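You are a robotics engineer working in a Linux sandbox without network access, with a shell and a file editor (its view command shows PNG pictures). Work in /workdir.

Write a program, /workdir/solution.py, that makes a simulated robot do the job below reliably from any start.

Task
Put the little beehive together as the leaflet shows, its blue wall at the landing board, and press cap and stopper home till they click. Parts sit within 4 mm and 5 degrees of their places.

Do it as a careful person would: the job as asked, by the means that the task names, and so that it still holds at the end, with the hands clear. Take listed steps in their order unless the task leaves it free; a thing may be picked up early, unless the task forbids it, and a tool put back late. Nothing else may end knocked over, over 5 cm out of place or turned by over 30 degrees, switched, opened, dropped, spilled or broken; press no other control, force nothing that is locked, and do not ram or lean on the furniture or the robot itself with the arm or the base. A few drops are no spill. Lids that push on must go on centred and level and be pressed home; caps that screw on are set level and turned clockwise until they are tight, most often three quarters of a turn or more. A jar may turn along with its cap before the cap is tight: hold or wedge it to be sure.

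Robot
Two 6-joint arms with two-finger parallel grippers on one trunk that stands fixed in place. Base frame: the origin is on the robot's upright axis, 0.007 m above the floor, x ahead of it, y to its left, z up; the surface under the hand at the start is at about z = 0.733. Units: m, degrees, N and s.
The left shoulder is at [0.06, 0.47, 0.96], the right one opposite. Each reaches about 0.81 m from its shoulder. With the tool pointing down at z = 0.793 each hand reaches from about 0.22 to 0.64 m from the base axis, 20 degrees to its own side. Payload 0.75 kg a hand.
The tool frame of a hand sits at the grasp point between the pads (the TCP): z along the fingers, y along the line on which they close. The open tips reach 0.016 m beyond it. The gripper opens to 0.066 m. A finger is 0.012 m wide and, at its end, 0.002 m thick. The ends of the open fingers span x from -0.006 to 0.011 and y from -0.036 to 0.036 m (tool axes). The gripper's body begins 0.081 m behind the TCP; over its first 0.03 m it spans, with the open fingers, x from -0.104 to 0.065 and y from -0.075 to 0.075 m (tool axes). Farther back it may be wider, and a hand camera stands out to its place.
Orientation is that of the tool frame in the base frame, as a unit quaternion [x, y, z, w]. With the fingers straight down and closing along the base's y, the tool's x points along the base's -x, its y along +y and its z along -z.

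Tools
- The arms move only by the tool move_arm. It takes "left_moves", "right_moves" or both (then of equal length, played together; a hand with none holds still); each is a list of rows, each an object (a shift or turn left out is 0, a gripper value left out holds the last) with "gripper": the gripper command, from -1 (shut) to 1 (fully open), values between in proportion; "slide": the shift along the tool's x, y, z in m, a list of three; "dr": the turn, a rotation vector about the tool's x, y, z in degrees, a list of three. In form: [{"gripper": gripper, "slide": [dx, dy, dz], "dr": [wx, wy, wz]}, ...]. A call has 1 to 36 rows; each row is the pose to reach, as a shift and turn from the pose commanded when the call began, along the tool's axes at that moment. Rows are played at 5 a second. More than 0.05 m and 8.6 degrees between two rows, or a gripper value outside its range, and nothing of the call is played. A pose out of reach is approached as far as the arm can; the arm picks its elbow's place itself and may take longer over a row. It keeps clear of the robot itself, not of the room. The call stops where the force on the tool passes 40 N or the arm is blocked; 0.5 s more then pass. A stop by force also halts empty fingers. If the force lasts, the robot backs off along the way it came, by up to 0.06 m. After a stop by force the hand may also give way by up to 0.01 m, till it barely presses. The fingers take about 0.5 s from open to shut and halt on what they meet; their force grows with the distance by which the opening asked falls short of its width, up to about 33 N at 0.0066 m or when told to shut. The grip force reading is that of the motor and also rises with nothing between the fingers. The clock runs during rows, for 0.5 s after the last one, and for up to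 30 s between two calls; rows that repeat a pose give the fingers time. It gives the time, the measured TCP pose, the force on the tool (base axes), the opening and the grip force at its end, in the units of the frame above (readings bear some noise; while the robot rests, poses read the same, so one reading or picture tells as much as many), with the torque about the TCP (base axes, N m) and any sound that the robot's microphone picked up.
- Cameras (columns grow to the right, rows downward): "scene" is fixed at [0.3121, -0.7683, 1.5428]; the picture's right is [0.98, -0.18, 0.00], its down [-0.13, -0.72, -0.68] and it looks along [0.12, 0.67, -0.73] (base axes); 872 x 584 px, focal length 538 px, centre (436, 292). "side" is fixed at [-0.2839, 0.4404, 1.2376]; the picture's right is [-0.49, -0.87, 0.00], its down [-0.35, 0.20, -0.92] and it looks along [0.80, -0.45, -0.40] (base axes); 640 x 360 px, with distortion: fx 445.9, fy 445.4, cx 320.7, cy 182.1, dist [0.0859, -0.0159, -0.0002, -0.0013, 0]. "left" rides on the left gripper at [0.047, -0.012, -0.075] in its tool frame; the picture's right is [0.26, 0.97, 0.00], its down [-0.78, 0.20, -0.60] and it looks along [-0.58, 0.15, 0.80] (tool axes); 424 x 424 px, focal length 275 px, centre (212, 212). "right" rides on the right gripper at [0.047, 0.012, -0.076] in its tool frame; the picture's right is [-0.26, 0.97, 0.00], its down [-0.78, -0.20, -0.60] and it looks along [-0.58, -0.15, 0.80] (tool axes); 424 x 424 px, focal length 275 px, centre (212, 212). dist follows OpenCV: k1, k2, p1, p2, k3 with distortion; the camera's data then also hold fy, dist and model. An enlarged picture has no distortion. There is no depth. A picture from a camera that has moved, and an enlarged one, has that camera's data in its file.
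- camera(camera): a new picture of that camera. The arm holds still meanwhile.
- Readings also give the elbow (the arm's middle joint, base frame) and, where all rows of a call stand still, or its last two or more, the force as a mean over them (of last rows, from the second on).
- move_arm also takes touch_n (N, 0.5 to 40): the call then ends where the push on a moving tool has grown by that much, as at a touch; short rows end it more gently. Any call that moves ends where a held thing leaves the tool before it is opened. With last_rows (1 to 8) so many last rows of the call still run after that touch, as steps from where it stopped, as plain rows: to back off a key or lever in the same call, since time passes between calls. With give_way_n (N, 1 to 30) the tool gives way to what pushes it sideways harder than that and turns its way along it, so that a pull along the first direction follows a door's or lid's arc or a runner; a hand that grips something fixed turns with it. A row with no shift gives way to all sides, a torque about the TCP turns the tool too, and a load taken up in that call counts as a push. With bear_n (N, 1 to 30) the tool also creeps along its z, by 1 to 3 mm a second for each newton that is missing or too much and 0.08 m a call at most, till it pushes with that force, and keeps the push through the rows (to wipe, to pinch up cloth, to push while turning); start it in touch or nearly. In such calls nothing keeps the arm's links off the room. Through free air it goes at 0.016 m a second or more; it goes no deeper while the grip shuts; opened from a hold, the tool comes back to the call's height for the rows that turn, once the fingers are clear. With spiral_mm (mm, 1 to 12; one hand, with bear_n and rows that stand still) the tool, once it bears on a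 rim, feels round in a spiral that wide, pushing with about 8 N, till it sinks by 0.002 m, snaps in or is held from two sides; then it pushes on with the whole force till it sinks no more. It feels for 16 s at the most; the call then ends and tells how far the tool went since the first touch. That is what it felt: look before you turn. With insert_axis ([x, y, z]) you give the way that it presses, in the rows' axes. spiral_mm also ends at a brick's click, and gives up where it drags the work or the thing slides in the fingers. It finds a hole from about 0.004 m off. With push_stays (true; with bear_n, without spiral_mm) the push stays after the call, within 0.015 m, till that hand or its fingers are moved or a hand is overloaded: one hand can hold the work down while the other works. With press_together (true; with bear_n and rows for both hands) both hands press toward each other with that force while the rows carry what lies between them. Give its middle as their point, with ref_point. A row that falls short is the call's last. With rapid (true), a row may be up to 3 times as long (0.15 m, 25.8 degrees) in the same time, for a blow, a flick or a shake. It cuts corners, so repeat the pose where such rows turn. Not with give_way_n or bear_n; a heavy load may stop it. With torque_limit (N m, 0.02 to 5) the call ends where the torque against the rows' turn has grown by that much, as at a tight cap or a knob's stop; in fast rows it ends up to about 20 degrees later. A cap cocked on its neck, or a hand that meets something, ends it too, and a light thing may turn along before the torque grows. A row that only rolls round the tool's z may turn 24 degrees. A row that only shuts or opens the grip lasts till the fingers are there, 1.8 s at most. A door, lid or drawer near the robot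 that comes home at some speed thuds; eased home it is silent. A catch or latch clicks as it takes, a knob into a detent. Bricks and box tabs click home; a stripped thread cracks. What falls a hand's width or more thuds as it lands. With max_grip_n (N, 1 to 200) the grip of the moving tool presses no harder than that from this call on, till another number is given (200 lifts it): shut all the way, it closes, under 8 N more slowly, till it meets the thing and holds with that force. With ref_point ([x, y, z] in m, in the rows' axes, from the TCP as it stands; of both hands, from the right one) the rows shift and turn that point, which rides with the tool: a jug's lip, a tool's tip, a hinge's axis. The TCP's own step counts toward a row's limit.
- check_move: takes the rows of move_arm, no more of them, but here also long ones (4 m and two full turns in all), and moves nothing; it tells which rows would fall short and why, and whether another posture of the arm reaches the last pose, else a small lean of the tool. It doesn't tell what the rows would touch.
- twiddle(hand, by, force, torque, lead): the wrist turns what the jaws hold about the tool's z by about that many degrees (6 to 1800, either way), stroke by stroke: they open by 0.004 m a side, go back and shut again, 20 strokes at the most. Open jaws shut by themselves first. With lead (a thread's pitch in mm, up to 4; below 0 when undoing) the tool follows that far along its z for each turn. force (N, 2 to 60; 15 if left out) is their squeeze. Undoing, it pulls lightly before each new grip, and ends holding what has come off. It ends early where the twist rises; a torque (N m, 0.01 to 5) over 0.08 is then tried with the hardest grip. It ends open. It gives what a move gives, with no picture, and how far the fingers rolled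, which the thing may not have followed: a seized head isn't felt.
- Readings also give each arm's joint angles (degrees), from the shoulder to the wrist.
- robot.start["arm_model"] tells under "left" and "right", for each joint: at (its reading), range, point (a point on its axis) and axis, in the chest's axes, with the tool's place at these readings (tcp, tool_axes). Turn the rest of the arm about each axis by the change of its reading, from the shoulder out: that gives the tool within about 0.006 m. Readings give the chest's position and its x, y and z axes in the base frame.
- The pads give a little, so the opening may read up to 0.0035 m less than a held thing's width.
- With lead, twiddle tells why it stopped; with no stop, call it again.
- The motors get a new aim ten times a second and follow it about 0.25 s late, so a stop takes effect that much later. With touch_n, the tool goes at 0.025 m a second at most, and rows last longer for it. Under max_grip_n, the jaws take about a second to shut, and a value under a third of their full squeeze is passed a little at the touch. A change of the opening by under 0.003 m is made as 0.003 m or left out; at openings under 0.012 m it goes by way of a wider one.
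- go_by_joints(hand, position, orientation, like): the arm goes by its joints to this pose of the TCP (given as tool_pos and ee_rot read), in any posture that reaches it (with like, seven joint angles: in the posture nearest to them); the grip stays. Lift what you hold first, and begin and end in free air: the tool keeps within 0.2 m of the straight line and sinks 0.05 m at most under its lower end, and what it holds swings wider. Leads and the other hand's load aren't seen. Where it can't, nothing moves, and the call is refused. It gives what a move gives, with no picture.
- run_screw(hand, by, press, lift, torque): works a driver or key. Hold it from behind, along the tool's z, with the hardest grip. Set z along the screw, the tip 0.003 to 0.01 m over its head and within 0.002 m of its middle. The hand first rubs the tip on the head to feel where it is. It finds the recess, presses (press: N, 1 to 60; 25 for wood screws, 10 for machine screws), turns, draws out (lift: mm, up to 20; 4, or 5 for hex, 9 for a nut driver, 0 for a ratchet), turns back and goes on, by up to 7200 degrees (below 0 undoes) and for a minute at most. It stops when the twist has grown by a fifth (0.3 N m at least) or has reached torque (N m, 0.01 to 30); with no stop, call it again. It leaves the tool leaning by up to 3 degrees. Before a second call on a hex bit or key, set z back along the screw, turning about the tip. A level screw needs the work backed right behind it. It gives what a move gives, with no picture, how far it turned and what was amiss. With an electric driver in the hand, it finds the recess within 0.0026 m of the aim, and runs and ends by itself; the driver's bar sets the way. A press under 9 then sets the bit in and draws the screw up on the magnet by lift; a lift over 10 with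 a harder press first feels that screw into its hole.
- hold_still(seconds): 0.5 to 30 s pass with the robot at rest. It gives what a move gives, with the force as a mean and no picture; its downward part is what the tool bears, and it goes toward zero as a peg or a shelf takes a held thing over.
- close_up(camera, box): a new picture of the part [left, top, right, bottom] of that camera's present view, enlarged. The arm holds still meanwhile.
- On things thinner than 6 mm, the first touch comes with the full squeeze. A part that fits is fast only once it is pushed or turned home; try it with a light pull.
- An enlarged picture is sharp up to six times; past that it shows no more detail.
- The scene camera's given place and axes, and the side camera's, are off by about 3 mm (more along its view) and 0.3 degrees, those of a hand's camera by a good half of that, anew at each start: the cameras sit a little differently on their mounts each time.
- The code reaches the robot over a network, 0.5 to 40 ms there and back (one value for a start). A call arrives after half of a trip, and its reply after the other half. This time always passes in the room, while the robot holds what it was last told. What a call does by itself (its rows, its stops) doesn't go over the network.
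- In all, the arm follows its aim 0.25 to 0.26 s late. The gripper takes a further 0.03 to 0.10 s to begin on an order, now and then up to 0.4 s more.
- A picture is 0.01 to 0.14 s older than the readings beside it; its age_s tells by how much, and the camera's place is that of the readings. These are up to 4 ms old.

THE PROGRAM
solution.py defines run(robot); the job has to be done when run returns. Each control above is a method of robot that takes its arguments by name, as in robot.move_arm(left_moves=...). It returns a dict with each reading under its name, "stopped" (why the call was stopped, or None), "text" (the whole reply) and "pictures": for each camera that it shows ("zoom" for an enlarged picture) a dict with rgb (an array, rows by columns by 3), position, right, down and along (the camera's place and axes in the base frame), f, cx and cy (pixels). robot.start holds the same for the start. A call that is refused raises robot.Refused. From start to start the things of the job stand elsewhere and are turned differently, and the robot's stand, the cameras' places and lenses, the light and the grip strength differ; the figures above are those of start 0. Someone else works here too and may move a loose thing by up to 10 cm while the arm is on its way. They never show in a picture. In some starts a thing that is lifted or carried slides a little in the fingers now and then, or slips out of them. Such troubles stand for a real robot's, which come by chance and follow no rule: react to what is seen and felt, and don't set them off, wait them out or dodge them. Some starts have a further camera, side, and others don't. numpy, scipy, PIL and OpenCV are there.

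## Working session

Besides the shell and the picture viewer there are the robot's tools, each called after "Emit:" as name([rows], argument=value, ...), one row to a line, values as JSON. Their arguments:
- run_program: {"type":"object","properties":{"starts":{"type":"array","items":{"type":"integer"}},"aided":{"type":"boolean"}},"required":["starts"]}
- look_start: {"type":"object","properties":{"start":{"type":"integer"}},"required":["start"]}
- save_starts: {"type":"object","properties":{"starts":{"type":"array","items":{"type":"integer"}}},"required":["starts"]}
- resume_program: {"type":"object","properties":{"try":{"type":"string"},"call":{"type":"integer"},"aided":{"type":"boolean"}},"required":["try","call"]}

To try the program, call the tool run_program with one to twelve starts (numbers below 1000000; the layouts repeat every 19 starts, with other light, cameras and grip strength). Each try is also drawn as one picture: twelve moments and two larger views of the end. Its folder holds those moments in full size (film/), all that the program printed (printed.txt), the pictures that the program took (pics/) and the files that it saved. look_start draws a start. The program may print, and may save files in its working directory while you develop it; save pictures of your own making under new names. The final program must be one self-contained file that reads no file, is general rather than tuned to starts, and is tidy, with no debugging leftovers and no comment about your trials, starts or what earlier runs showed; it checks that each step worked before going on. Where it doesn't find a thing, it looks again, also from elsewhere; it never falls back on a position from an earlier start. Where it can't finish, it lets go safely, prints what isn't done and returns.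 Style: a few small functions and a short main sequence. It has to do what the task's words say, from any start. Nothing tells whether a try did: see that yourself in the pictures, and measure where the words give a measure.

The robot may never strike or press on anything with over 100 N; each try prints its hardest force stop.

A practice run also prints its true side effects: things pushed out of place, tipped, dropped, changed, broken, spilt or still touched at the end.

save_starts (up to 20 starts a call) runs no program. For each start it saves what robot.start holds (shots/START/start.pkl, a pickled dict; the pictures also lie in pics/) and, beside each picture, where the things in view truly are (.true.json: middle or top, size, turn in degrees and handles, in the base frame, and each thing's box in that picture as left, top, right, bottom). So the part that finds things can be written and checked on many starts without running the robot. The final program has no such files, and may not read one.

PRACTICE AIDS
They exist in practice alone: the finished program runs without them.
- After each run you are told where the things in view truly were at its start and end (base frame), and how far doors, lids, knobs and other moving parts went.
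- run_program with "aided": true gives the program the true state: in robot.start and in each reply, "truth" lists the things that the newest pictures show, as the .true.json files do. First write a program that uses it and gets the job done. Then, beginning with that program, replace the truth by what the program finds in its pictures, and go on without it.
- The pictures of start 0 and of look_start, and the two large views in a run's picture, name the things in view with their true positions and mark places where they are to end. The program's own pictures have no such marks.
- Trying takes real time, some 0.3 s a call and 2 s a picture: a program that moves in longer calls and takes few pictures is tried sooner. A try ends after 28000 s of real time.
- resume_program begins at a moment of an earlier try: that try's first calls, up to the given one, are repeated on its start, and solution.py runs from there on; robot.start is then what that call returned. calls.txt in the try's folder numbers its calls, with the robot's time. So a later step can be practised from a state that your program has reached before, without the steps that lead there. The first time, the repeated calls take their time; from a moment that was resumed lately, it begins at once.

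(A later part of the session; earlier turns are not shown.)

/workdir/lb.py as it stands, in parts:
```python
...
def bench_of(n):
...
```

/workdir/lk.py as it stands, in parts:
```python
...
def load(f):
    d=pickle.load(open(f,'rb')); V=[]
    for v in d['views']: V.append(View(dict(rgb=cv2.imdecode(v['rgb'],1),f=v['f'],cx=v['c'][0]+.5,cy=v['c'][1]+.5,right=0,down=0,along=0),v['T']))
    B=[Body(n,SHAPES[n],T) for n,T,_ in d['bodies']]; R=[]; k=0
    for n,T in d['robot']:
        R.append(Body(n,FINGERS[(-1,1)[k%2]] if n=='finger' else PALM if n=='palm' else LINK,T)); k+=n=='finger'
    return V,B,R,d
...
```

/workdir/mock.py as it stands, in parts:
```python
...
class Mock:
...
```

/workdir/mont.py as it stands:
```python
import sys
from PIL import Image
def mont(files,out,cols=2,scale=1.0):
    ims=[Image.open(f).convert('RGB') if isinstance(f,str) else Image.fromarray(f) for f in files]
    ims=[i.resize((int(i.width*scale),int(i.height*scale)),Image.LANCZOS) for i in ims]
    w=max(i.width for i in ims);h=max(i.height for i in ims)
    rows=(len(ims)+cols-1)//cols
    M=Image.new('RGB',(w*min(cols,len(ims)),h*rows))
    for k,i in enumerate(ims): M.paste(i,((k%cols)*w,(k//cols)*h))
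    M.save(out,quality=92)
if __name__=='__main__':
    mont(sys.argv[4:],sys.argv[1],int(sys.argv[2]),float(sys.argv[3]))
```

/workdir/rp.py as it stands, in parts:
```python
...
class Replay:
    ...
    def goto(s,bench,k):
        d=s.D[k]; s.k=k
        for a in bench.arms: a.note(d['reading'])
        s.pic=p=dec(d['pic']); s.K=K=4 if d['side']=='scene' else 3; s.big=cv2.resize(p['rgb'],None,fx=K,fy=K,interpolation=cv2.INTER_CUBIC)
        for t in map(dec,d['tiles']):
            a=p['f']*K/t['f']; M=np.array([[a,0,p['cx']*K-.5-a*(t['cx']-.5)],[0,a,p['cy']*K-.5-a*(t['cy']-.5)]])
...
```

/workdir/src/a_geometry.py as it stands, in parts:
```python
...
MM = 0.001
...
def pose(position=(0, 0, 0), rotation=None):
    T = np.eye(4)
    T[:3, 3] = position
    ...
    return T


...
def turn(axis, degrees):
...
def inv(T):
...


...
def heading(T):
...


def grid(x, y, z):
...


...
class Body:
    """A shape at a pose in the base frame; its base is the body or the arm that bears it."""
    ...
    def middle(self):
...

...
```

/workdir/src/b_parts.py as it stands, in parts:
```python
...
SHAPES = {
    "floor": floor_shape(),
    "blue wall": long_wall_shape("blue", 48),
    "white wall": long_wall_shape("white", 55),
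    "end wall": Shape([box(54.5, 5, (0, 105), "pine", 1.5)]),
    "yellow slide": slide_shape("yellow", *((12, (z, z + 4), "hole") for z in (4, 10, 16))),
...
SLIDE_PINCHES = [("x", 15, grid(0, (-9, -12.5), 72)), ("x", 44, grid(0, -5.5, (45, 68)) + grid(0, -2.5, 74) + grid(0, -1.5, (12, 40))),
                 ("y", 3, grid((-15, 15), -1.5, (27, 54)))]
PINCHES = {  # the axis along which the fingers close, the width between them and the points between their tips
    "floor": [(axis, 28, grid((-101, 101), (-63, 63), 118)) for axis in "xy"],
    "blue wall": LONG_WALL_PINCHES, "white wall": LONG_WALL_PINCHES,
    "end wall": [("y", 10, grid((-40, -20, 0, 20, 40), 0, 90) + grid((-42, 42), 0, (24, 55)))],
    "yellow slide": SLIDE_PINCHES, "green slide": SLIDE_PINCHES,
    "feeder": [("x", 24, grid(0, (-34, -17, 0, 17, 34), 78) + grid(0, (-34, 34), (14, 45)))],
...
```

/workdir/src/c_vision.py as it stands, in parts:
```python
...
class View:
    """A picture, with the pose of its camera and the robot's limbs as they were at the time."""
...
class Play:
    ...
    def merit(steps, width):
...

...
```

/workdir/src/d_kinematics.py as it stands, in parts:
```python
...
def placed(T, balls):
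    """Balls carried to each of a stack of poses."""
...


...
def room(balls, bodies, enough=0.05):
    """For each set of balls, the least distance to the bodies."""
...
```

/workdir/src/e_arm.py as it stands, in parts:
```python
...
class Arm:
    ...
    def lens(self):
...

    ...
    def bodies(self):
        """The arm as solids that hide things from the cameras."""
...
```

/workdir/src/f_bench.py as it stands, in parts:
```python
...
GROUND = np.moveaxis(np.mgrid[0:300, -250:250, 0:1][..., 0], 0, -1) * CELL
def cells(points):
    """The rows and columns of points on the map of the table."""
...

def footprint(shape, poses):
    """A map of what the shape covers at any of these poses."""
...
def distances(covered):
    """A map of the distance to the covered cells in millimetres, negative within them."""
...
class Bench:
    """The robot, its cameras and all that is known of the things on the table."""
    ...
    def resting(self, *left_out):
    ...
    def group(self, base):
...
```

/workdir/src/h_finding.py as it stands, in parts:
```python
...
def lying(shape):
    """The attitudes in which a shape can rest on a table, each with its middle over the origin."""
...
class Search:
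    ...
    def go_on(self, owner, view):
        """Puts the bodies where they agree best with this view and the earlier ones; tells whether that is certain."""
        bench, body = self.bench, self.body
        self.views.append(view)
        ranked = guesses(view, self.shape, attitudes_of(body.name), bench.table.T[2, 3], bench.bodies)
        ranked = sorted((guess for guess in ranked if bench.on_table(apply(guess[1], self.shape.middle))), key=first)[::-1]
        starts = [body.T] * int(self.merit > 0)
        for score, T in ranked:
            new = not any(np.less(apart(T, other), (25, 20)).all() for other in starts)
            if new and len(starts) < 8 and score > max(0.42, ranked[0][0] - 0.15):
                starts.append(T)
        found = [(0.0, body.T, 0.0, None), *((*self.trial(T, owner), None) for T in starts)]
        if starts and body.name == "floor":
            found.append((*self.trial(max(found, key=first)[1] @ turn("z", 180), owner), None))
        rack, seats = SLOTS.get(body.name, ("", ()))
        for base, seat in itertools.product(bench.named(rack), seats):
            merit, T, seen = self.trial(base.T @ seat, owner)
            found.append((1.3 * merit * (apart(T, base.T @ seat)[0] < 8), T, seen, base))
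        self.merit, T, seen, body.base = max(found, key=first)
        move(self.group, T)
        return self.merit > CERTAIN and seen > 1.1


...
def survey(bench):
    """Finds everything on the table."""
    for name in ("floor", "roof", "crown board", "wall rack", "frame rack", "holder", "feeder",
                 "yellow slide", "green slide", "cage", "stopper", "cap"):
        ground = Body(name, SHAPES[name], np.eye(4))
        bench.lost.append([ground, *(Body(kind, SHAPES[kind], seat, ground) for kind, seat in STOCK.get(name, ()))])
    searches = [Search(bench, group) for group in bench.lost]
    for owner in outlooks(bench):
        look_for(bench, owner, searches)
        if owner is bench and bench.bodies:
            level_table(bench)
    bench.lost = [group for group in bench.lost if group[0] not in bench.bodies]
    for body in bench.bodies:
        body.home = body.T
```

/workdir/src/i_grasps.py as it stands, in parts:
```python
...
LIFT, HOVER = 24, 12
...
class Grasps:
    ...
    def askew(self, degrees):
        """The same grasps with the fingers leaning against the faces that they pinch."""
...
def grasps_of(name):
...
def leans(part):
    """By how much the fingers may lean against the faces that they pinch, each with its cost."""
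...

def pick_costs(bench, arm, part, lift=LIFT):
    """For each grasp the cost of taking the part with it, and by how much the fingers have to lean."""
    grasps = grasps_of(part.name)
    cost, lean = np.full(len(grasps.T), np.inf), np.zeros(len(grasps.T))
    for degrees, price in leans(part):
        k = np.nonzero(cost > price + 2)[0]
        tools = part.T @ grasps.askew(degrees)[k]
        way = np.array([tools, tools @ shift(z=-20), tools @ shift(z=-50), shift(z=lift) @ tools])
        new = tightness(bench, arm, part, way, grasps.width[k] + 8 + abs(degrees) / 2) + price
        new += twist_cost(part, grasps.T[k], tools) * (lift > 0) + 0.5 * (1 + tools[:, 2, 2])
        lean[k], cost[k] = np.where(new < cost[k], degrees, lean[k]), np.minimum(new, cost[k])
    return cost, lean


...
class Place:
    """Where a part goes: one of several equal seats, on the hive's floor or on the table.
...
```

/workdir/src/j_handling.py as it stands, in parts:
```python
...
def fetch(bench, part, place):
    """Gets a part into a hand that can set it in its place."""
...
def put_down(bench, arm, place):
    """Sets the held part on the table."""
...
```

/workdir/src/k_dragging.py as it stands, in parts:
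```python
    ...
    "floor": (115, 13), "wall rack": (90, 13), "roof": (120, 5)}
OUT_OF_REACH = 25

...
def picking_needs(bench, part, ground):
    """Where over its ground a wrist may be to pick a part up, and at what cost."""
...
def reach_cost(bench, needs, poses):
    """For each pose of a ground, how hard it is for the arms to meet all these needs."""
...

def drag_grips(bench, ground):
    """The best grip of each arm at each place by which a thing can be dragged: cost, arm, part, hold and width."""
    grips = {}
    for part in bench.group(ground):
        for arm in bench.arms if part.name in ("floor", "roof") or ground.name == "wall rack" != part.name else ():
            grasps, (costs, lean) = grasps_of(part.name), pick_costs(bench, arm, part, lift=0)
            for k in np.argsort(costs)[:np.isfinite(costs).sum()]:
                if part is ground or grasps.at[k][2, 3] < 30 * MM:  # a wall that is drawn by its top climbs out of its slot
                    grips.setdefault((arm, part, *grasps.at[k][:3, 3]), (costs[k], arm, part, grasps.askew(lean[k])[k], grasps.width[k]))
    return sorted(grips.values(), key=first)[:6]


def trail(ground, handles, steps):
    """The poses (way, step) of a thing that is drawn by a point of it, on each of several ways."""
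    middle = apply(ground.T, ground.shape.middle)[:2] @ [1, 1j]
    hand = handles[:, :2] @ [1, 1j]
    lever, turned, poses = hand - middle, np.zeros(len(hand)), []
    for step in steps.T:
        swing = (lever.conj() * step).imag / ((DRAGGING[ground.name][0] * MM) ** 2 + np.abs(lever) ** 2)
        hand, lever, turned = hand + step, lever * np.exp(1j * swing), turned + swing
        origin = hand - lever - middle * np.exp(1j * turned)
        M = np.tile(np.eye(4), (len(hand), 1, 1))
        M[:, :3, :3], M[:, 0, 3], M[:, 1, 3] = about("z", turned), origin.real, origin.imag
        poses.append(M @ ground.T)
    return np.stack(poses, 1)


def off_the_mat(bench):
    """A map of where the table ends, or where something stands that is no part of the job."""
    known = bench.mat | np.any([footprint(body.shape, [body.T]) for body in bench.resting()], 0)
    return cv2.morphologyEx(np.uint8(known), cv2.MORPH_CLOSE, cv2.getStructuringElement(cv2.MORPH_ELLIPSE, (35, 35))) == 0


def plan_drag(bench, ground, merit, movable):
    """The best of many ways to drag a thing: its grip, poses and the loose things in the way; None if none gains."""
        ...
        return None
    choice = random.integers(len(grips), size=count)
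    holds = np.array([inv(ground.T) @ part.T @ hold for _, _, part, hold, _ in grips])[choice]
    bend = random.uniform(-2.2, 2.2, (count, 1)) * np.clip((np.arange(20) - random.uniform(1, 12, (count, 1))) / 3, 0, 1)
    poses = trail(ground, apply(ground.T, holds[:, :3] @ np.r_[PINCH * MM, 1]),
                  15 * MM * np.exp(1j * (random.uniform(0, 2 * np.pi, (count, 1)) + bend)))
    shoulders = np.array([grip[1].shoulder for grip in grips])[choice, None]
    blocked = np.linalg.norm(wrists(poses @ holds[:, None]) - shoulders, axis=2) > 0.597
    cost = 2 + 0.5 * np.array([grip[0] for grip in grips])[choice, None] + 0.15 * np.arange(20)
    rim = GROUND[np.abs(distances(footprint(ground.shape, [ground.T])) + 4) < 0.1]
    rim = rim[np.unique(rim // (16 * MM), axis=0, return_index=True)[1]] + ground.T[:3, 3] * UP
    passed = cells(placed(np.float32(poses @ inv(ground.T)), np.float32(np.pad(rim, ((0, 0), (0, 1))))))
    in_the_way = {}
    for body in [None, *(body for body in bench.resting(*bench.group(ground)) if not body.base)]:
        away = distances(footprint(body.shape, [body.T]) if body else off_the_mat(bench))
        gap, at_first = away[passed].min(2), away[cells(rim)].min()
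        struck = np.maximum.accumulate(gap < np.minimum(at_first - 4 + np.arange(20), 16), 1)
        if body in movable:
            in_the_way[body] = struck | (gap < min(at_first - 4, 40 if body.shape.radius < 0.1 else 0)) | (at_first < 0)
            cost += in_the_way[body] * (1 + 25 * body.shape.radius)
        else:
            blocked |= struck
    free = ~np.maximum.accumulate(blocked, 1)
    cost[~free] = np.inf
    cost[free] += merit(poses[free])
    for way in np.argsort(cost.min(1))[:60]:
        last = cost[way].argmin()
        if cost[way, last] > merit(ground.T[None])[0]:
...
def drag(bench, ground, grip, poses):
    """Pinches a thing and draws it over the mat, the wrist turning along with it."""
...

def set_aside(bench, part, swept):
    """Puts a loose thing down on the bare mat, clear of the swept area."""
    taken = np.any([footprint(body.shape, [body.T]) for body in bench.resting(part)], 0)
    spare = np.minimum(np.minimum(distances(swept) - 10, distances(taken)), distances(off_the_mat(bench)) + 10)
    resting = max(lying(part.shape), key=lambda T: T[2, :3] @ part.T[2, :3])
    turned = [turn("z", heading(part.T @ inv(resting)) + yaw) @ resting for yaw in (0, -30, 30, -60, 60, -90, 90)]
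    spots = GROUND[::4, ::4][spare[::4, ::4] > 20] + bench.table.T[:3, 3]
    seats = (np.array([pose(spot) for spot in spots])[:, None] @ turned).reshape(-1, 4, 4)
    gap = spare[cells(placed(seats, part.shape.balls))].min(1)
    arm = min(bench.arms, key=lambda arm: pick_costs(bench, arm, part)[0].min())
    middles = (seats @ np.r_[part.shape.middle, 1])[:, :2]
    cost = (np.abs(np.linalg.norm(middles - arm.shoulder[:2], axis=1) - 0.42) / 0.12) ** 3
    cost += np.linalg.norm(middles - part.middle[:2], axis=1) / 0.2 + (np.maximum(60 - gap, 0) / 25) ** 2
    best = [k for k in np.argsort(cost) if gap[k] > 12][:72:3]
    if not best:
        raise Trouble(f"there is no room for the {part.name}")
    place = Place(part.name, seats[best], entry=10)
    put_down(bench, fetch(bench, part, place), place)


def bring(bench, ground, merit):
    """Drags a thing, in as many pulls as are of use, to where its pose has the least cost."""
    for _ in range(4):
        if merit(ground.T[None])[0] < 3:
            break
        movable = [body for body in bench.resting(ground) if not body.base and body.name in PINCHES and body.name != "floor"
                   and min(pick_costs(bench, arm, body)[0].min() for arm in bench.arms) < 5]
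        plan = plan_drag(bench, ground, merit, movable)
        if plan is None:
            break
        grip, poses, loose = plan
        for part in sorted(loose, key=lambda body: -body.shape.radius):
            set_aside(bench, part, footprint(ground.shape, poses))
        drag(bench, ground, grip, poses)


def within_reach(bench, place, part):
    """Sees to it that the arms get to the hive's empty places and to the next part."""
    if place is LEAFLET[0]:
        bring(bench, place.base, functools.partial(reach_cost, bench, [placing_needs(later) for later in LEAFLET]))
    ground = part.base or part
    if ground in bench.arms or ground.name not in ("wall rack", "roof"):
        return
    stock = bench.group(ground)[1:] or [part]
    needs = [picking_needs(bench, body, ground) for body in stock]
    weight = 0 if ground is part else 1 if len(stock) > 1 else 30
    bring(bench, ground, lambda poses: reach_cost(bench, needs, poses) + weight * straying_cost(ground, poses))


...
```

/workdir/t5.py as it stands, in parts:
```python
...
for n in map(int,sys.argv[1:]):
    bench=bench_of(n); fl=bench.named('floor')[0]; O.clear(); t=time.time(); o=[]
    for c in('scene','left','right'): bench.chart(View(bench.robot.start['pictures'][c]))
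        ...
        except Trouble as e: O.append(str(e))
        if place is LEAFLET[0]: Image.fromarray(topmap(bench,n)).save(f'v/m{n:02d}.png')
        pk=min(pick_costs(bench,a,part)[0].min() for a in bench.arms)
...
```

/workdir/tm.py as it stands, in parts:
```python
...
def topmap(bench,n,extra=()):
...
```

```bash
cd /workdir && sed -i 's/found.append((1.3 \* merit/found.append((1.6 * merit/' src/h_finding.py && cat > sb.py <<'E'
"""offline bench from the offline survey"""
from tm import *
from rp import Replay
def bench_sv(n):
    r=Replay(n); m=Mock(n,globals()); m.start=r.start; m.st={k:v for k,v in m.start.items() if k!='pictures'}
    m.aim={h:pose(m.st[h+'_tool_pos'],Rotation.from_quat(m.st[h+'_ee_rot']).as_matrix()) for h in('left','right')}
    bench=Bench(m); B,bench.mat,bench.table.T,L,E=pickle.load(open(f'/workdir/v/sv{n}.pkl','rb'))
    r.goto(bench,0); bench.lens=View(r.pic); bench.lens.T=L
    bench.bodies=[Body(k,SHAPES[k],T) for k,T,_ in B]
    for b,(_,_,k) in zip(bench.bodies,B): b.base=None if k is None else bench.bodies[k]
    for a,e in zip(bench.arms,E): a.errors=e
    return bench
def tmap(bench,n,extra=()):
    im=topmap(bench,n,extra); x,y=np.mgrid[0.95:0.1:-1/S,0.65:-0.95:-1/S]; off=off_the_mat(bench)[cells(np.dstack([x,y]))]
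    im[off]=im[off]//2; return im
if __name__=='__main__':
    os.remove('v/a.jpg'); mont([tmap(bench_sv(int(n)),n) for n in sys.argv[1:]],'v/a.jpg',3,1)
E
time ./par t7.py | cut -c1-230
```

```text
0 34s 79 [-4  0  1] [-1  3 -4] [ 4 -5  1] flo 34|roo 54|cro 56|gre 38|yel3 24|sto3 26|cap3 24|hol4 45|wal5 27|fra5 29|fee*5 27|cag6 34 []
1 32s 76 [ 0 -1 -1] [-5  5  2] [-6 -8  2] roo 43|cro 41|yel 40|cap 28|flo4 36|wal4 31|fra4 41|hol4 35|fee*4 63|gre4 34|cag4 37|sto7 32 []
2 29s 77 [-4  0 -4] [-4 -2  0] [-4 -2 -4] flo 44|wal 41|hol 35|yel 44|gre 40|cag 45|roo3 38|cro3 47|cap3 28|sto4 35|fra5 33|fee*7 40 []
3 31s 89 [ 4 -2 -2] [-6  1  0] [0 0 2] flo 36|roo 46|cro 48|wal 29|hol 35|cag 43|sto 30|cap 24|yel3 33|fra4 27|fee4 25|gre*7 23 []
4 25s 63 [  4   2 -12] [-5  4 -2] [-6 -3  3] flo 41|roo 58|cro 60|hol 36|yel 39 (4mm 2d)|gre 50|cag3 40|sto3 29|cap3 25|wal4 36|fra4 50|fee*4 69 []
5 23s 69 [-9 -2 -6] [8 2 3] [-2  1  0] flo 45|roo 50|cro 49|wal 37|yel 50|gre 41|cag 42|sto 34|cap 33|hol3 31|fra4 39|fee4 32 (5mm 1d) []
6 25s 73 [0 3 0] [1 1 0] [-8  0 -2] flo 38|roo 55|cro 53|wal 37|hol 32|yel 42|cag 48|sto 34|cap 33|gre3 40|fra4 47|fee*4 67 []
7 25s 66 [ 0  0 -8] [-1 -2  0] [-8 -5  0] flo 44|roo 56|cro 57|hol 35|yel 39 (5mm 1d)|gre 34 (3mm 20d)|cag 38|sto3 33|cap3 26|wal4 36|fra4 50|fee*4 67 []
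8 27s 78 [-2  1 -2] [5 5 3] [-1  7  0] flo 40|roo 50|cro 56|yel 38|gre 38|cag 40|sto 35|cap 32|hol3 36|wal4 41|fra4 48|fee*4 65 []
9 24s 65 [ 5 -2  0] [-4 -2  0] [ 2 -5  5] flo 35|roo 43|cro 45|wal 32|yel 34|gre 49|cag 39|sto3 29|fra4 28|hol4 41|fee4 29|cap7 21 []
10 31s 93 [ 3 -1  1] [ 2  1 -2] [ 7 -6  0] flo 27|roo 45|wal 28|hol 25|yel 29 (5mm 1d)|cag 33 (4mm 0d)|sto 25|cro3 38 (4mm 0d)|gre3 36|fra5 27 (5mm 0d)|fee*7 25 (5mm 0d)|cap7 20 []
11 32s 88 [-1  0 -4] [ 4 -1  5] [-7  4 -1] flo 44|roo 45|wal 39|yel 42|sto 37|cro3 47|cap3 36|fra4 35|hol4 38|fee*4 44|gre4 41|cag4 44 []
12 29s 65 [ 4 -5  5] [ 2 -3  1] [4 2 3] flo 40|roo 47|yel 34|gre 35|cag 43|cap 33|cro3 45|hol3 27|sto3 31|wal4 26|fra4 24|fee*6 29 []
13 32s 85 [ 0  0 -5] [-3 -2  0] [2 3 3] flo 38|roo 63|cro 50|gre 51|cag 37|cap 28|hol3 29|yel4 32 (5mm 1d)|wal5 36|fra5 37|fee5 38|sto7 27 []
14 23s 65 [-3  1 -5] [0 9 0] [ 0 -4 -1] flo 39|roo 60|cro 57|wal 36|hol 37|yel 42|gre 36|cag 38|sto 36|cap3 28|fra4 52|fee*4 70 []
15 35s 85 [ 3  1 -3] [0 3 0] [-7  4  0] flo 39|roo 43|gre 33|cro3 39|hol3 24|cag3 32|wal4 34|sto4 27|cap4 25|fra5 35|fee*5 33|yel6 32 []
16 32s 88 [-4  1  2] [-1 -1  0] [-1 -1 -1] flo 29|roo 53|cro 45|hol 30|gre 41|sto 32|cap 27|yel3 32 (5mm 4d)|wal4 25|cag4 30|fra5 33|fee*6 43 []
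17 31s 74 [-1  3 -6] [-8  0 -1] [-6 -2  0] flo 36|roo 44|cro 45|hol 34|gre 37|cag* 76|sto 36|cap 31|fra4 37|fee*4 66|yel4 25 (6mm 3d)|wal6 26 []
18 30s 88 [ 5 -4  1] [-10   1   2] [-3  0  0] flo 41|roo 53|cro 47|wal 29|sto 33|yel4 44 (1mm 3d)|gre4 39|cag4 34|fra5 39|hol5 41|fee*5 60|cap7 32 []
real	4m37.133s
user	9m1.007s
sys	0m5.378s
```

```bash
cd /workdir; python3 sb.py 0 1 2 5 10 11 14 15 18
```

```text
(no output)
```

View /workdir/v/a.jpg

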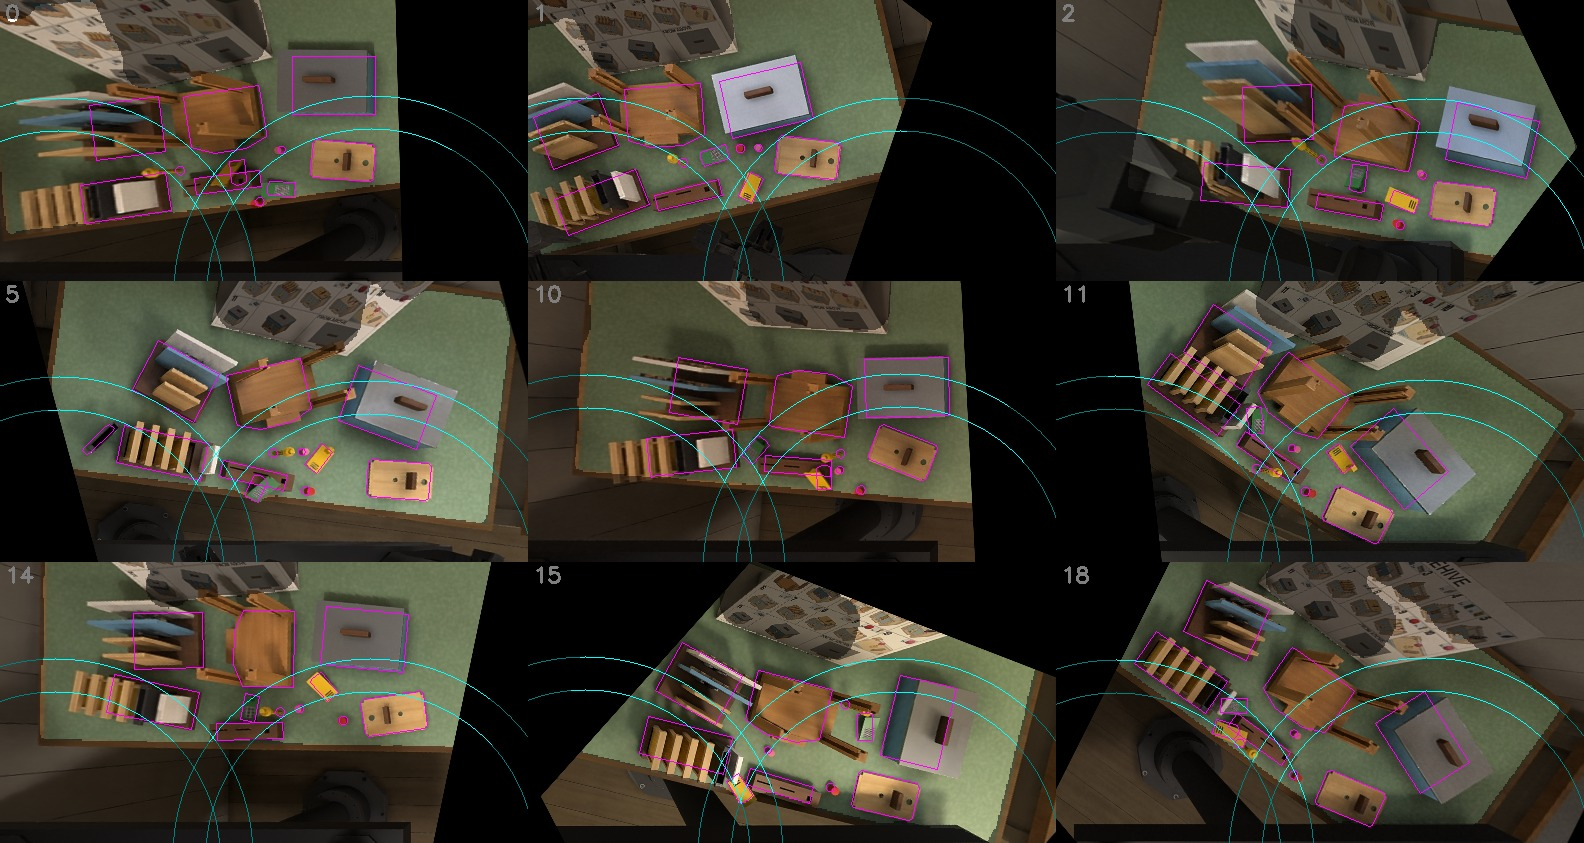

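```bash
cd /workdir && cat exp/rk.py; ls runs/ | grep 021; for d in runs/021*/; do grep -v "look\|settle" $d/log.txt | cut -c1-200 | tail -22; done
```

```text
def run(robot):
    bench=prepare(robot)
    wr=bench.named('wall rack')[0]; arm=bench.arms[0]
    wall=min(bench.named('end wall'),key=lambda b:b.T[0,3])
    _lg=let_go
    def lg(b,a,p):
        state(a,'end of pull'); b.look(wr,around(wr.middle+[0,0,0.04],90),scale=6); _lg(b,a,p)
    globals()['let_go']=lg
    g=grasps_of('end wall')
    for deg,ang,n in ((22,85,5),(30,90,7)):
        globals()['leans']=lambda p:[(deg,0),(-deg,0)]
        c,lean=pick_costs(bench,arm,wall,lift=0); c[g.at[:,2,3]<0.08]=np.inf; k=c.argmin(); log('cost',c[k],lean[k])
        hold=g.askew(lean[k])[k]
        poses=trail(wr,apply(wall.T@hold,PINCH*MM)[None],np.full((1,n),15*MM*np.exp(1j*ang*DEG)))[0]
        T0=wr.T; log('plan',offset(T0,poses[-1])*SC)
        try: drag(bench,wr,(arm,wall,hold,10+deg/5),poses)
        except Trouble as e: log('TROUBLE',e); break
        log('got',offset(T0,wr.T)*SC); snap(bench)
021_start14
021_start15
[3 4] glance scene 
[5 6] glance right [-1.3  2.2  0.6  0.9 -0.2  4.8]
[7 7] glance right [ 1.7 -0.7 -0.2  0.4  0.4 -0. ]
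[9 10] glance right [ 0.  -2.  -1.5 -0.3  0.1  0.3]
[12 14] glance left [-1.6 -0.5 -1.1 -2.3  1.2 -0.4]
[14 15] glance left [ 1.   1.   0.4 -0.   0.4 -0.2]
[16 18] glance left [-1.5  0.7  1.1 -0.2 -0.2 -0.1]
[17 20] SNAP survey call 17 clock 32.9
[17 20] cost 0.0837217204090416 22.0
[17 20] plan [-11.9  46.9   0.    0.    0.  -19.8]
[17 20] PINCH left end wall at [-40.   0.  90.] z [ 0.3  0.4 -0.9] y [0.  0.9 0.4] 14.4 q [-25.6  50.1  54.3  -5.2  49.6  68.8]
[34 34]    dragged, short [-13.2 -23.6  -0. ] gap 11.1
[34 34] end of pull left gap 11.1 F [ 8.3 -2.6  3.9] grip 32.9 
[44 42] got [-17.   20.1   0.2   0.    0.  -16.3]
[44 42] SNAP  call 44 clock 52.4
[44 42] cost 0.09717676076167954 30.0
[44 42] plan [ -7.1  51.2   0.    0.    0.  -32.7]
[44 42] PINCH left end wall at [40.  0. 90.] z [ 0.   0.5 -0.9] y [0.  0.9 0.5] 16.0 q [-33.5  47.3  61.   13.1  43.7  64.6]
[60 60]    dragged, short [-19.8 -26.4   0. ] gap 13.5
[60 60] end of pull left gap 13.5 F [11.2 -3.7 -1.8] grip 33.2 
[70 69] TROUBLE the wall rack is not where it was
[3 4] glance scene 
[5 6] glance right [ 2.1  2.3  1.6 -0.9 -2.2 -0.4]
[7 7] glance right [-2.2  0.9 -1.2  0.2 -0.2 -0. ]
[9 10] glance right [-0.7  0.1 -1.4 -0.5  0.1 -0. ]
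[12 13] glance left [-1.9 -0.9  0.4 -1.7  1.   2.8]
[14 15] glance left [-0.2  0.3 -0.2  0.3 -0.  -0.1]
[16 17] glance left [ 0.3  1.   1.  -0.3  0.1  0.1]
[17 19] SNAP survey call 17 clock 32.8
[17 19] cost 0.14951519426790502 22.0
[17 19] plan [-12.2  51.5   0.    0.    0.  -19.4]
[17 20] PINCH left end wall at [ 0.  0. 90.] z [ 0.   0.4 -0.9] y [0.  0.9 0.4] 14.4 q [-31.1  51.3  49.9   0.5  56.8  88.7]
[32 33]    dragged, short [-17.5 -26.3   0. ] gap 11.2
[32 33] end of pull left gap 11.2 F [-7.2  1.3 -0.8] grip 32.6 
[42 41] got [ -8.6  17.2  -0.2   0.    0.  -12.6]
[42 41] SNAP  call 42 clock 49.5
[42 41] cost 0.09561454060776703 30.0
[42 41] plan [-12.5 100.7   0.    0.    0.   -7.8]
[42 41] PINCH left end wall at [-40.   0.  90.] z [ 0.   0.5 -0.9] y [ 0.  -0.9 -0.5] 16.0 q [-20.6  46.5  61.7 -15.6  44.7 -59.5]
[57 57]    dragged, short [-6.7 -4.7 -0. ] gap 12.8
[57 57] end of pull left gap 12.8 F [ 4.  -1.1  4.4] grip 33.6 
[67 65] TROUBLE the wall rack is not where it was
```

```bash
cd /workdir && python3 - <<'E'
import re
p='src/i_grasps.py'; s=open(p).read()
s=s.replace('''def pick_costs(bench, arm, part, lift=LIFT):''','''def pick_costs(bench, arm, part, lift=LIFT, leaning=None):''')
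s=s.replace('''    for degrees, price in leans(part):
        k = np.nonzero(cost > price + 2)[0]''','''    for degrees, price in leaning or leans(part):
        k = np.nonzero(cost > price + 2)[0]''')
open(p,'w').write(s)
p='src/k_dragging.py'; s=open(p).read()
a=s.index('def drag_grips'); b=s.index('def trail')
s=s[:a]+'''def drag_grips(bench, ground):
    """The best grip of each arm at each place by which a thing can be dragged: cost, arm, part, hold and width."""
    handles, leaning, grips = [ground], None, {}
    if ground.name == "wall rack":  # fingers that lean wedge a wall in its slot, so that it does not climb out
        handles, leaning = bench.group(ground)[1:], [(-24, 0), (24, 0), (-31, 2), (31, 2)]
    for part, arm in itertools.product(handles, bench.arms):
        grasps, (costs, lean) = grasps_of(part.name), pick_costs(bench, arm, part, 0, leaning)
        for k in np.argsort(costs)[:np.isfinite(costs).sum()]:
            grips.setdefault((arm, part, *grasps.at[k][:3, 3]), (costs[k], arm, part, grasps.askew(lean[k])[k], grasps.width[k]))
    return sorted(grips.values(), key=first)[:8]


'''+s[b:]
s=s.replace("cost += in_the_way[body] * (1 + 25 * body.shape.radius)","cost += in_the_way[body] * (2 + (body.shape.radius / (45 * MM)) ** 2)")
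open(p,'w').write(s)
s=open('t5.py').read()
s=s.replace("from tm import *","from sb import *").replace("bench=bench_of(n)","bench=bench_sv(n)")
s=re.sub(r"    for c in\('scene'.*\n    bench.mat\|=.*\n","",s).replace("topmap(bench,n)","tmap(bench,n)")
open('t5.py','w').write(s)
E
time ./par t5.py | cut -c1-200
```

```text
0 12s d 0.46 green inf>0 | crown inf>1 
    floor cost 47.2 merit 14.8 from 312.2 [ -67. -267.   -5.] 20 ['roof', 'crown board', 'green slide', 'cap'] [4] [inf] [0] [1] right 
    floor cost 11.4 merit 9.0 from 14.8 [-39. -26. -12.] 4 [] right
1 9s d 0.54  
    floor cost 36.0 merit 27.7 from 109.3 [-42.  19.  12.] 4 ['green slide', 'cage'] [1] [0] left 
    floor cost 25.2 merit 19.2 from 27.7 [-59. -67. -21.] 9 ['cage'] [0] left 
    roof cost 11.3 merit 0.1 from 47.1 [-103.  -49.  -12.] 8 [] right
2 16s d 0.47  
    floor cost 14.2 merit 9.5 from 14.2 [-16. -56. -13.] 5 ['cap'] [2] right 
    wall rack cost 11.1 merit 8.4 from 62.9 [-52.  10. -20.] 5 [] right 
    wall rack cost 4.7 merit 2.5 from 5.8 [ 24. -14.   4.] 2 [] left
3 16s d 0.45  
    floor cost 27.9 merit 8.8 from 170.2 [ -81. -262.   21.] 20 ['roof'] [0] right 
    wall rack cost 11.8 merit 7.5 from 62.7 [ 56. 118. -69.] 16 [] left
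4 10s d 0.55 cage inf>1 
    floor cost 37.8 merit 26.0 from 159.9 [ -44. -107.   -6.] 11 ['yellow slide', 'green slide', 'cap'] [0] [0] [1] right 
    floor cost 25.0 merit 23.0 from 26.0 [ -5. -14.   1.] 1 [] right
5 22s d 0.50  
    floor cost 24.9 merit 13.1 from 153.8 [-130.  -68.  -33.] 13 ['yellow slide', 'cage', 'cap'] [0] [0] [1] right 
    wall rack cost 10.2 merit 6.7 from 56.0 [ -6.  91. -47.] 11 [] left 
    wall rack cost 4.5 merit 1.5 from 141.4 [-10. -74.  32.] 8 [] left
6 18s d 0.52 yello inf>0 
    floor cost 25.0 merit 16.7 from 141.2 [-78. -68. -27.] 10 ['green slide'] [1] right 
    wall rack cost 9.8 merit 6.2 from 20.3 [ -5.  90. -50.] 11 [] left 
    wall rack cost 4.2 merit 1.1 from 140.9 [ -1. -66.  34.] 8 [] left
7 9s d 0.66 white 1>inf | blue  0>6 | green inf>6 | feede 0>inf | slab 0>4 | frame 0>5 | roof 0>9 
    floor cost 277.9 merit 272.8 from 345.8 [-19.   7.   7.] 2 ['cage'] [0] left 
    floor cost 238.5 merit 235.9 from 272.8 [ 23. -45.  15.] 5 [] right 
    floor cost 137.5 merit 134.8 from 235.9 [-36.  37.   9.] 4 [] right 
    floor cost 129.8 merit 127.6 from 134.8 [-7.  3.  4.] 1 [] left 
    roof cost 3.5 merit 0.1 from 4.9 [-55. -16.   6.] 4 [] right
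8 14s d 0.47 crown inf>1 
    floor cost 44.2 merit 14.9 from 316.7 [ -92. -262.    4.] 20 ['roof', 'crown board', 'cap'] [1] [inf] [1] right 
    floor cost 12.3 merit 9.7 from 14.9 [-24. -32. -18.] 5 [] right 
    wall rack cost 6.1 merit 3.7 from 33.0 [-27.  10.  14.] 3 [] left
9 16s d 0.51 white 5>1 | blue  11>0 
    floor cost 23.6 merit 14.4 from 91.7 [-70.  -7.  21.] 7 ['yellow slide', 'green slide'] [1] [1] right 
    wall rack cost 14.0 merit 11.8 from 17.8 [-28.   1.  -4.] 2 [] left
10 16s d 0.50  
    floor cost 24.5 merit 18.9 from 73.5 [-50. -37.  13.] 5 ['cage'] [0] right 
    floor cost 15.0 merit 13.0 from 18.9 [-10.  -5.  -3.] 1 [] right 
    wall rack cost 9.1 merit 5.7 from 61.6 [-24. 141.  26.] 10 [] left 
    wall rack cost 4.4 merit 1.3 from 5.1 [   7. -118.   -8.] 8 [] left
11 14s d 0.45 white inf>0 | blue  inf>0 | end w inf>0 | end w 11>0 
    floor cost 30.3 merit 8.7 from 354.3 [-150. -166.   19.] 16 ['roof', 'yellow slide'] [0] [1] right 
    wall rack cost 184.1 merit 180.8 from 219.8 [-14.   4.  -2.] 1 [] left
12 9s d 0.45  
    floor cost 14.4 merit 8.5 from 16.4 [-46. -70.  -1.] 6 ['yellow slide'] [0] right
13 12s d 0.48 crown inf>1 
    floor cost 47.1 merit 11.9 from 235.7 [ -65. -291.    7.] 20 ['roof', 'crown board', 'cage', 'cap', 'yellow slide'] [1] [inf] [1] [0] [1] right
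14 19s d 0.59 white 8>0 | end w 2>inf | yello 0>inf | frame 0>inf 
    floor cost 179.3 merit 165.2 from 619.8 [-93. -51.  -7.] 8 ['yellow slide', 'green slide', 'cage', 'cap'] [0] [1] [0] [1] right 
    floor cost 162.6 merit 160.6 from 165.2 [-1.  7. -4.] 1 [] right 
    floor cost 157.6 merit 155.6 from 160.6 [-5. -9.  3.] 1 [] right 
    floor cost 145.9 merit 143.9 from 155.6 [-7.  4. -4.] 1 [] right 
    wall rack cost 64.3 merit 61.8 from 140.7 [  3. -30.  18.] 4 [] left 
    wall rack cost 30.0 merit 27.5 from 61.8 [ -2. -19.   8.] 2 [] left 
    wall rack cost 21.2 merit 18.3 from 27.5 [ -5. -19.   8.] 2 [] left 
    roof cost 6.3 merit 0.0 from 14.7 [-100.   -4.  -11.] 7 [] right
15 17s d 0.48  
    floor cost 16.6 merit 11.1 from 31.9 [-83. -19.  27.] 9 ['cap'] [1] right 
    wall rack cost 9.0 merit 5.4 from 12.1 [ 34.  73. -51.] 11 [] left 
    wall rack cost 4.4 merit 1.3 from 4.7 [-29. -51.  37.] 8 [] left
16 15s d 0.55  
    floor cost 39.4 merit 26.6 from 323.1 [-117.  -44.  -23.] 18 ['green slide', 'cap', 'yellow slide'] [0] [0] [1] right 
    floor cost 25.9 merit 23.9 from 26.6 [-4. -8.  3.] 1 [] right 
    floor cost 23.8 merit 21.8 from 23.9 [-5. -7.  3.] 1 [] right 
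    wall rack cost 6.8 merit 4.5 from 14.0 [  2. -23.  14.] 3 [] left
17 13s d 0.43  
    floor cost 40.9 merit 8.5 from 221.3 [ -93. -264.    5.] 20 ['roof', 'crown board', 'green slide', 'cap'] [0] [0] [1] [1] right 
    wall rack cost 3.3 merit 1.0 from 9.9 [-28.   7.  13.] 3 [] left
18 9s d 0.49 white inf>0 | blue  inf>0 | end w inf>0 | end w inf>0 
    floor cost 18.8 merit 12.2 from 202.6 [-107.  -66.   45.] 16 ['cap'] [1] right
real	2m25.138s
user	4m13.312s
sys	0m15.109s
```

```bash
cd /workdir && python3 mont.py v/a.jpg 3 1 v/m00.png v/m03.png v/m04.png v/m07.png v/m08.png v/m13.png v/m14.png v/m16.png v/m17.png
```

```text
(no output)
```

View /workdir/v/a.jpg

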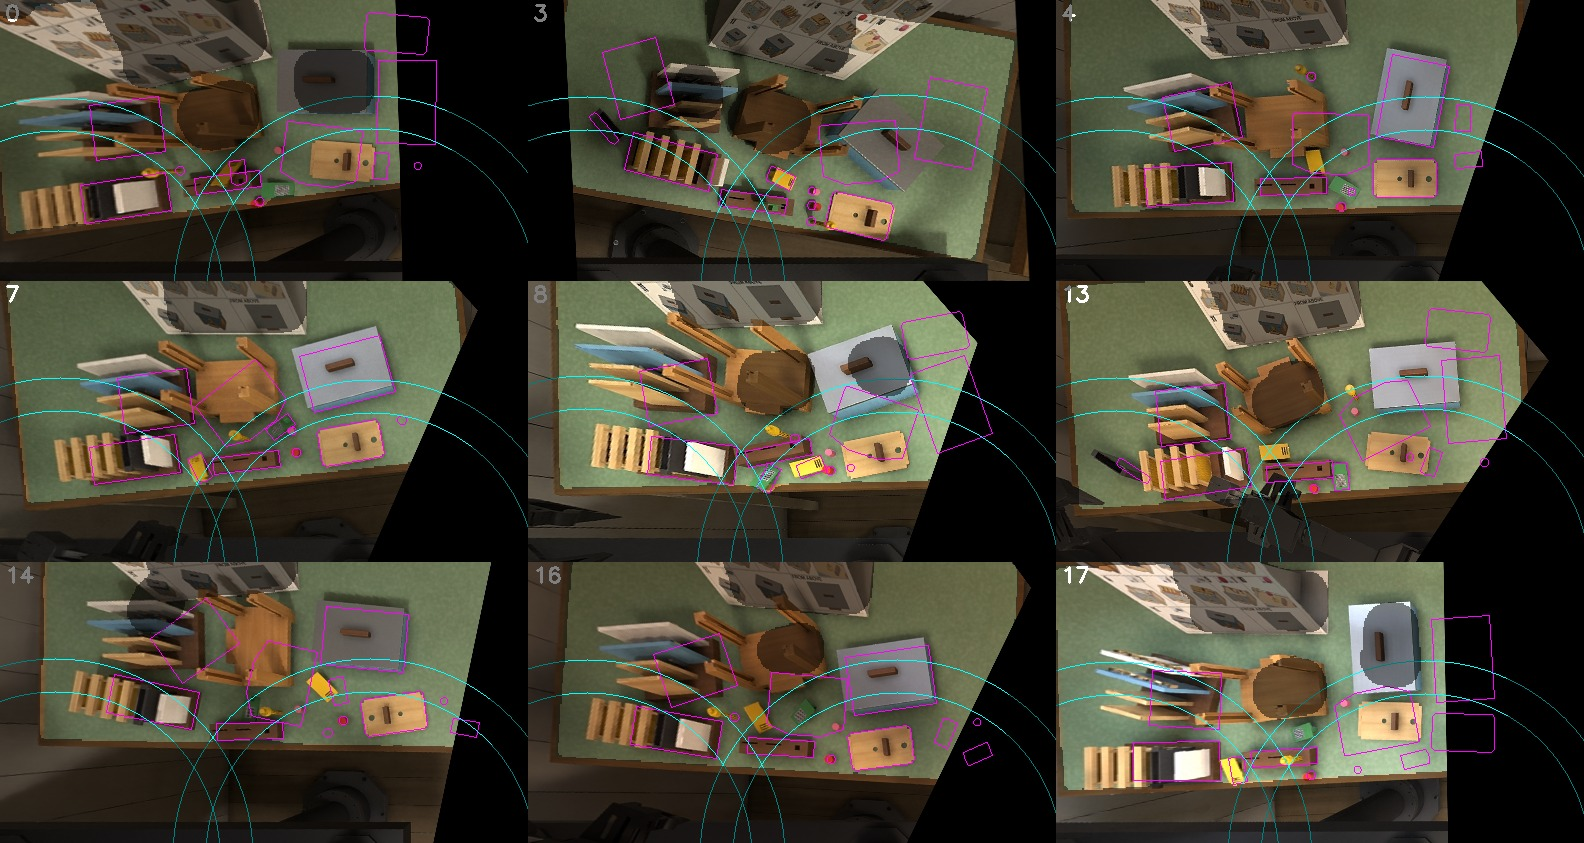

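```bash
cd /workdir && python3 - <<'E'
p='src/b_parts.py'; s=open(p).read()
s=s.replace('''                 ("y", 3, grid((-15, 15), -1.5, (27, 54)))]''','''                 ("y", 3, grid((-15, 15), -1.5, (27, 54))), ("z", 15.7, grid(0, -9, 72))]''')
open(p,'w').write(s)
p='src/h_finding.py'; s=open(p).read()
s=s.replace('''        body.home = body.T
''','''        body.home = body.T
        bench.mat |= footprint(body.shape, [body.T])
''')
open(p,'w').write(s)
p='src/k_dragging.py'; s=open(p).read()
a=s.index('def set_aside'); b=s.index('def within_reach')
s=s[:a]+'''def set_aside(bench, part, swept):
    """Puts a loose thing down on the bare mat, clear of the swept area; tells whether there was room."""
    taken = np.any([footprint(body.shape, [body.T]) for body in bench.resting(part)], 0)
    spare = np.minimum(np.minimum(distances(swept) - 10, distances(taken)), distances(off_the_mat(bench)) + 10)
    attitude = max(lying(part.shape), key=lambda T: T[2, :3] @ part.T[2, :3])
    turned = [bench.table.T @ turn("z", heading(part.T @ inv(attitude)) + yaw) @ attitude for yaw in range(-90, 91, 15)]
    seats = (np.array([pose(spot) for spot in GROUND[::4, ::4][spare[::4, ::4] > 20]])[:, None] @ turned).reshape(-1, 4, 4)
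    gap = spare[cells(placed(np.float32(seats), np.float32(part.shape.balls)))].min(1)
    few = np.random.default_rng(0).permutation(np.nonzero(gap > 12)[0])[:2500]
    seats, gap, model = seats[few], gap[few], Body(part.name, part.shape, turned[0])
    middles = (seats @ np.r_[part.shape.middle, 1])[:, :2]
    cost = reach_cost(bench, [picking_needs(bench, model, model)], seats) + (np.maximum(50 - gap, 0) / 25) ** 2
    cost += np.linalg.norm(middles - part.middle[:2], axis=1) / 0.2 + np.abs(seats - part.T)[:, :3, :3].max((1, 2)) / 2
    place = Place(part.name, seats[[k for k in np.argsort(cost)[:16] if cost[k] < 12]], entry=10)
    if len(place.seats):
        put_down(bench, fetch(bench, part, place), place)
    return len(place.seats) > 0


def bring(bench, ground, merit):
    """Drags a thing, in as many pulls as are of use, to where its pose has the least cost."""
    movable = [body for body in bench.resting(ground) if not body.base and body.name in PINCHES and body.name != "floor"]
    for _ in range(6):
        if merit(ground.T[None])[0] < PULL_COST or not (plan := plan_drag(bench, ground, merit, movable)):
            break
        grip, poses, loose = plan
        for part in sorted(loose, key=lambda body: (body.shape.radius < 0.1, body.middle[0])):
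            if not set_aside(bench, part, footprint(ground.shape, poses)):
                movable.remove(part)
                break
        else:
            drag(bench, ground, grip, poses)


'''+s[b:]
s=s.replace("OUT_OF_REACH = 25","OUT_OF_REACH, PULL_COST = 25, 3").replace("cost = 2 + 0.5 * np.array","cost = PULL_COST + 0.5 * np.array")
s=s.replace('''            cost += in_the_way[body] * (2 + (body.shape.radius / (45 * MM)) ** 2)
''','''            picking = min(pick_costs(bench, arm, body)[0].min() for arm in bench.arms)
            cost[in_the_way[body]] += 2 + picking + (body.shape.radius / (45 * MM)) ** 2
''')
s=s.replace('''    known = bench.mat | np.any([footprint(body.shape, [body.T]) for body in bench.resting()], 0)
    return cv2.morphologyEx(np.uint8(known),''','''    return cv2.morphologyEx(np.uint8(bench.mat),''')
open(p,'w').write(s)
s=open('sb.py').read()
s=s.replace("    return bench\n","    for b in bench.bodies: bench.mat|=footprint(b.shape,[b.T])\n    return bench\n")
open('sb.py','w').write(s)
E
time ./par t5.py | cut -c1-200
```

```text
0 11s d 0.47  
    floor cost 52.4 merit 14.8 from 312.2 [ -67. -267.   -5.] 20 ['roof', 'crown board', 'green slide', 'cap'] [0] [4] [1] [1] right 
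    floor cost 13.0 merit 9.4 from 14.8 [-25. -29. -18.] 5 [] right
1 8s d 0.56 feede 0>4 
    floor cost 37.6 merit 27.7 from 109.3 [-42.  19.  12.] 4 ['green slide', 'cage'] [0] [1] left 
    roof cost 12.3 merit 0.1 from 47.1 [-103.  -49.  -12.] 8 [] right
2 13s d 0.50  
    wall rack cost 12.1 merit 8.4 from 62.9 [-52.  10. -20.] 5 [] right 
    wall rack cost 5.7 merit 2.5 from 5.8 [ 24. -14.   4.] 2 [] left
3 17s d 0.45  
    floor cost 28.9 merit 8.8 from 170.2 [ -81. -262.   21.] 20 ['roof'] [0] right 
    wall rack cost 12.8 merit 7.5 from 62.7 [ 56. 118. -69.] 16 [] left 
    wall rack cost 5.2 merit 0.1 from 156.6 [ -73. -106.   63.] 15 [] left
4 9s d 0.55 cage inf>1 
    floor cost 39.6 merit 26.0 from 159.9 [ -44. -107.   -6.] 11 ['yellow slide', 'green slide', 'cap'] [0] [0] [1] right 
    floor cost 26.0 merit 23.0 from 26.0 [ -5. -14.   1.] 1 [] right
5 21s d 0.50  
    floor cost 26.3 merit 13.1 from 153.8 [-130.  -68.  -33.] 13 ['yellow slide', 'cage', 'cap'] [0] [0] [1] right 
    wall rack cost 11.2 merit 6.7 from 56.0 [ -6.  91. -47.] 11 [] left 
    wall rack cost 5.5 merit 1.5 from 141.4 [-10. -74.  32.] 8 [] left
6 18s d 0.52 yello inf>0 
    floor cost 26.1 merit 16.7 from 141.2 [-78. -68. -27.] 10 ['green slide'] [3] right 
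    wall rack cost 11.3 merit 6.8 from 20.3 [ 13.  84. -50.] 11 [] left 
    wall rack cost 4.7 merit 0.7 from 140.1 [-34. -69.  33.] 8 [] left
7 8s d 0.48  
    floor cost 54.5 merit 11.1 from 345.8 [-106. -264.   -4.] 20 ['roof', 'crown board', 'green slide', 'stopper', 'cap'] [0] [3] [0] [5] [3] right
8 15s d 0.47  
    floor cost 46.2 merit 14.9 from 316.7 [ -92. -262.    4.] 20 ['roof', 'crown board', 'cap'] [0] [1] [1] right 
    floor cost 13.8 merit 10.2 from 14.9 [-21. -31. -16.] 5 [] right 
    wall rack cost 7.1 merit 3.7 from 33.0 [-27.  10.  14.] 3 [] left
9 16s d 0.51 white 5>1 | blue  11>0 
    floor cost 25.8 merit 14.4 from 91.7 [-70.  -7.  21.] 7 ['yellow slide', 'green slide'] [1] [1] right 
    wall rack cost 15.0 merit 11.8 from 17.8 [-28.   1.  -4.] 2 [] left
10 23s d 0.50  
    floor cost 25.6 merit 18.9 from 73.5 [-50. -37.  13.] 5 ['cage'] [0] right 
    floor cost 16.0 merit 13.0 from 18.9 [-10.  -5.  -3.] 1 [] right 
    wall rack cost 10.1 merit 5.7 from 61.6 [-24. 141.  26.] 10 [] left 
    wall rack cost 139.3 merit 135.1 from 151.4 [ 46. -51.  22.] 9 [] left 
    wall rack cost 134.1 merit 130.8 from 135.1 [-18. -12.  -8.] 2 [] left
11 15s d 0.45 white inf>0 | blue  inf>0 | end w inf>0 | end w 11>0 
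    floor cost 31.7 merit 8.7 from 315.6 [-150. -166.   19.] 16 ['roof', 'yellow slide'] [0] [1] right 
    wall rack cost 185.1 merit 180.8 from 219.8 [-14.   4.  -2.] 1 [] left
12 10s d 0.45  
    floor cost 15.4 merit 8.5 from 16.4 [-46. -70.  -1.] 6 ['yellow slide'] [0] right
13 9s d 0.55 yello 1>inf | frame 0>4 
    floor cost 43.9 merit 28.1 from 225.7 [ -51. -140.   57.] 18 ['green slide', 'cage', 'cap'] [3] [1] [0] right
14 14s d 0.52 white 8>0 | cage 5>1 
    floor cost 59.9 merit 18.8 from 558.6 [-135. -139.   62.] 20 ['roof', 'yellow slide', 'green slide', 'cage', 'stopper', 'cap'] [8] [0] [0] [1] [2] [0] right 
    wall rack cost 65.3 merit 61.8 from 140.7 [  3. -30.  18.] 4 [] left 
    wall rack cost 31.0 merit 27.5 from 61.8 [ -2. -19.   8.] 2 [] left 
    wall rack cost 22.2 merit 18.3 from 27.5 [ -5. -19.   8.] 2 [] left 
    wall rack cost 6.2 merit 1.4 from 136.1 [ -0.  43. -22.] 5 [] left
15 20s d 0.48  
    floor cost 17.9 merit 11.1 from 31.9 [-83. -19.  27.] 9 ['cap'] [1] right 
    wall rack cost 10.0 merit 5.4 from 12.1 [ 34.  73. -51.] 11 [] left 
    wall rack cost 4.1 merit 0.0 from 139.6 [-29. -51.  37.] 8 [] left
16 12s d 0.56 frame 0>4 
    floor cost 40.8 merit 26.6 from 323.1 [-117.  -44.  -23.] 18 ['green slide', 'cap', 'yellow slide'] [1] [inf] [0] right 
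    wall rack cost 7.8 merit 4.5 from 14.0 [  2. -23.  14.] 3 [] left
17 12s d 0.43 cap 6>0 
    floor cost 42.8 merit 8.5 from 221.3 [ -93. -264.    5.] 20 ['roof', 'crown board', 'green slide', 'cap'] [0] [1] [1] [1] right 
    wall rack cost 4.3 merit 1.0 from 9.9 [-28.   7.  13.] 3 [] left
18 7s d 0.49 white inf>0 | blue  inf>0 | end w inf>0 | end w inf>0 
    floor cost 20.5 merit 12.2 from 200.2 [-107.  -66.   45.] 16 ['cap'] [1] right
real	2m21.505s
user	4m4.749s
sys	0m17.343s
```

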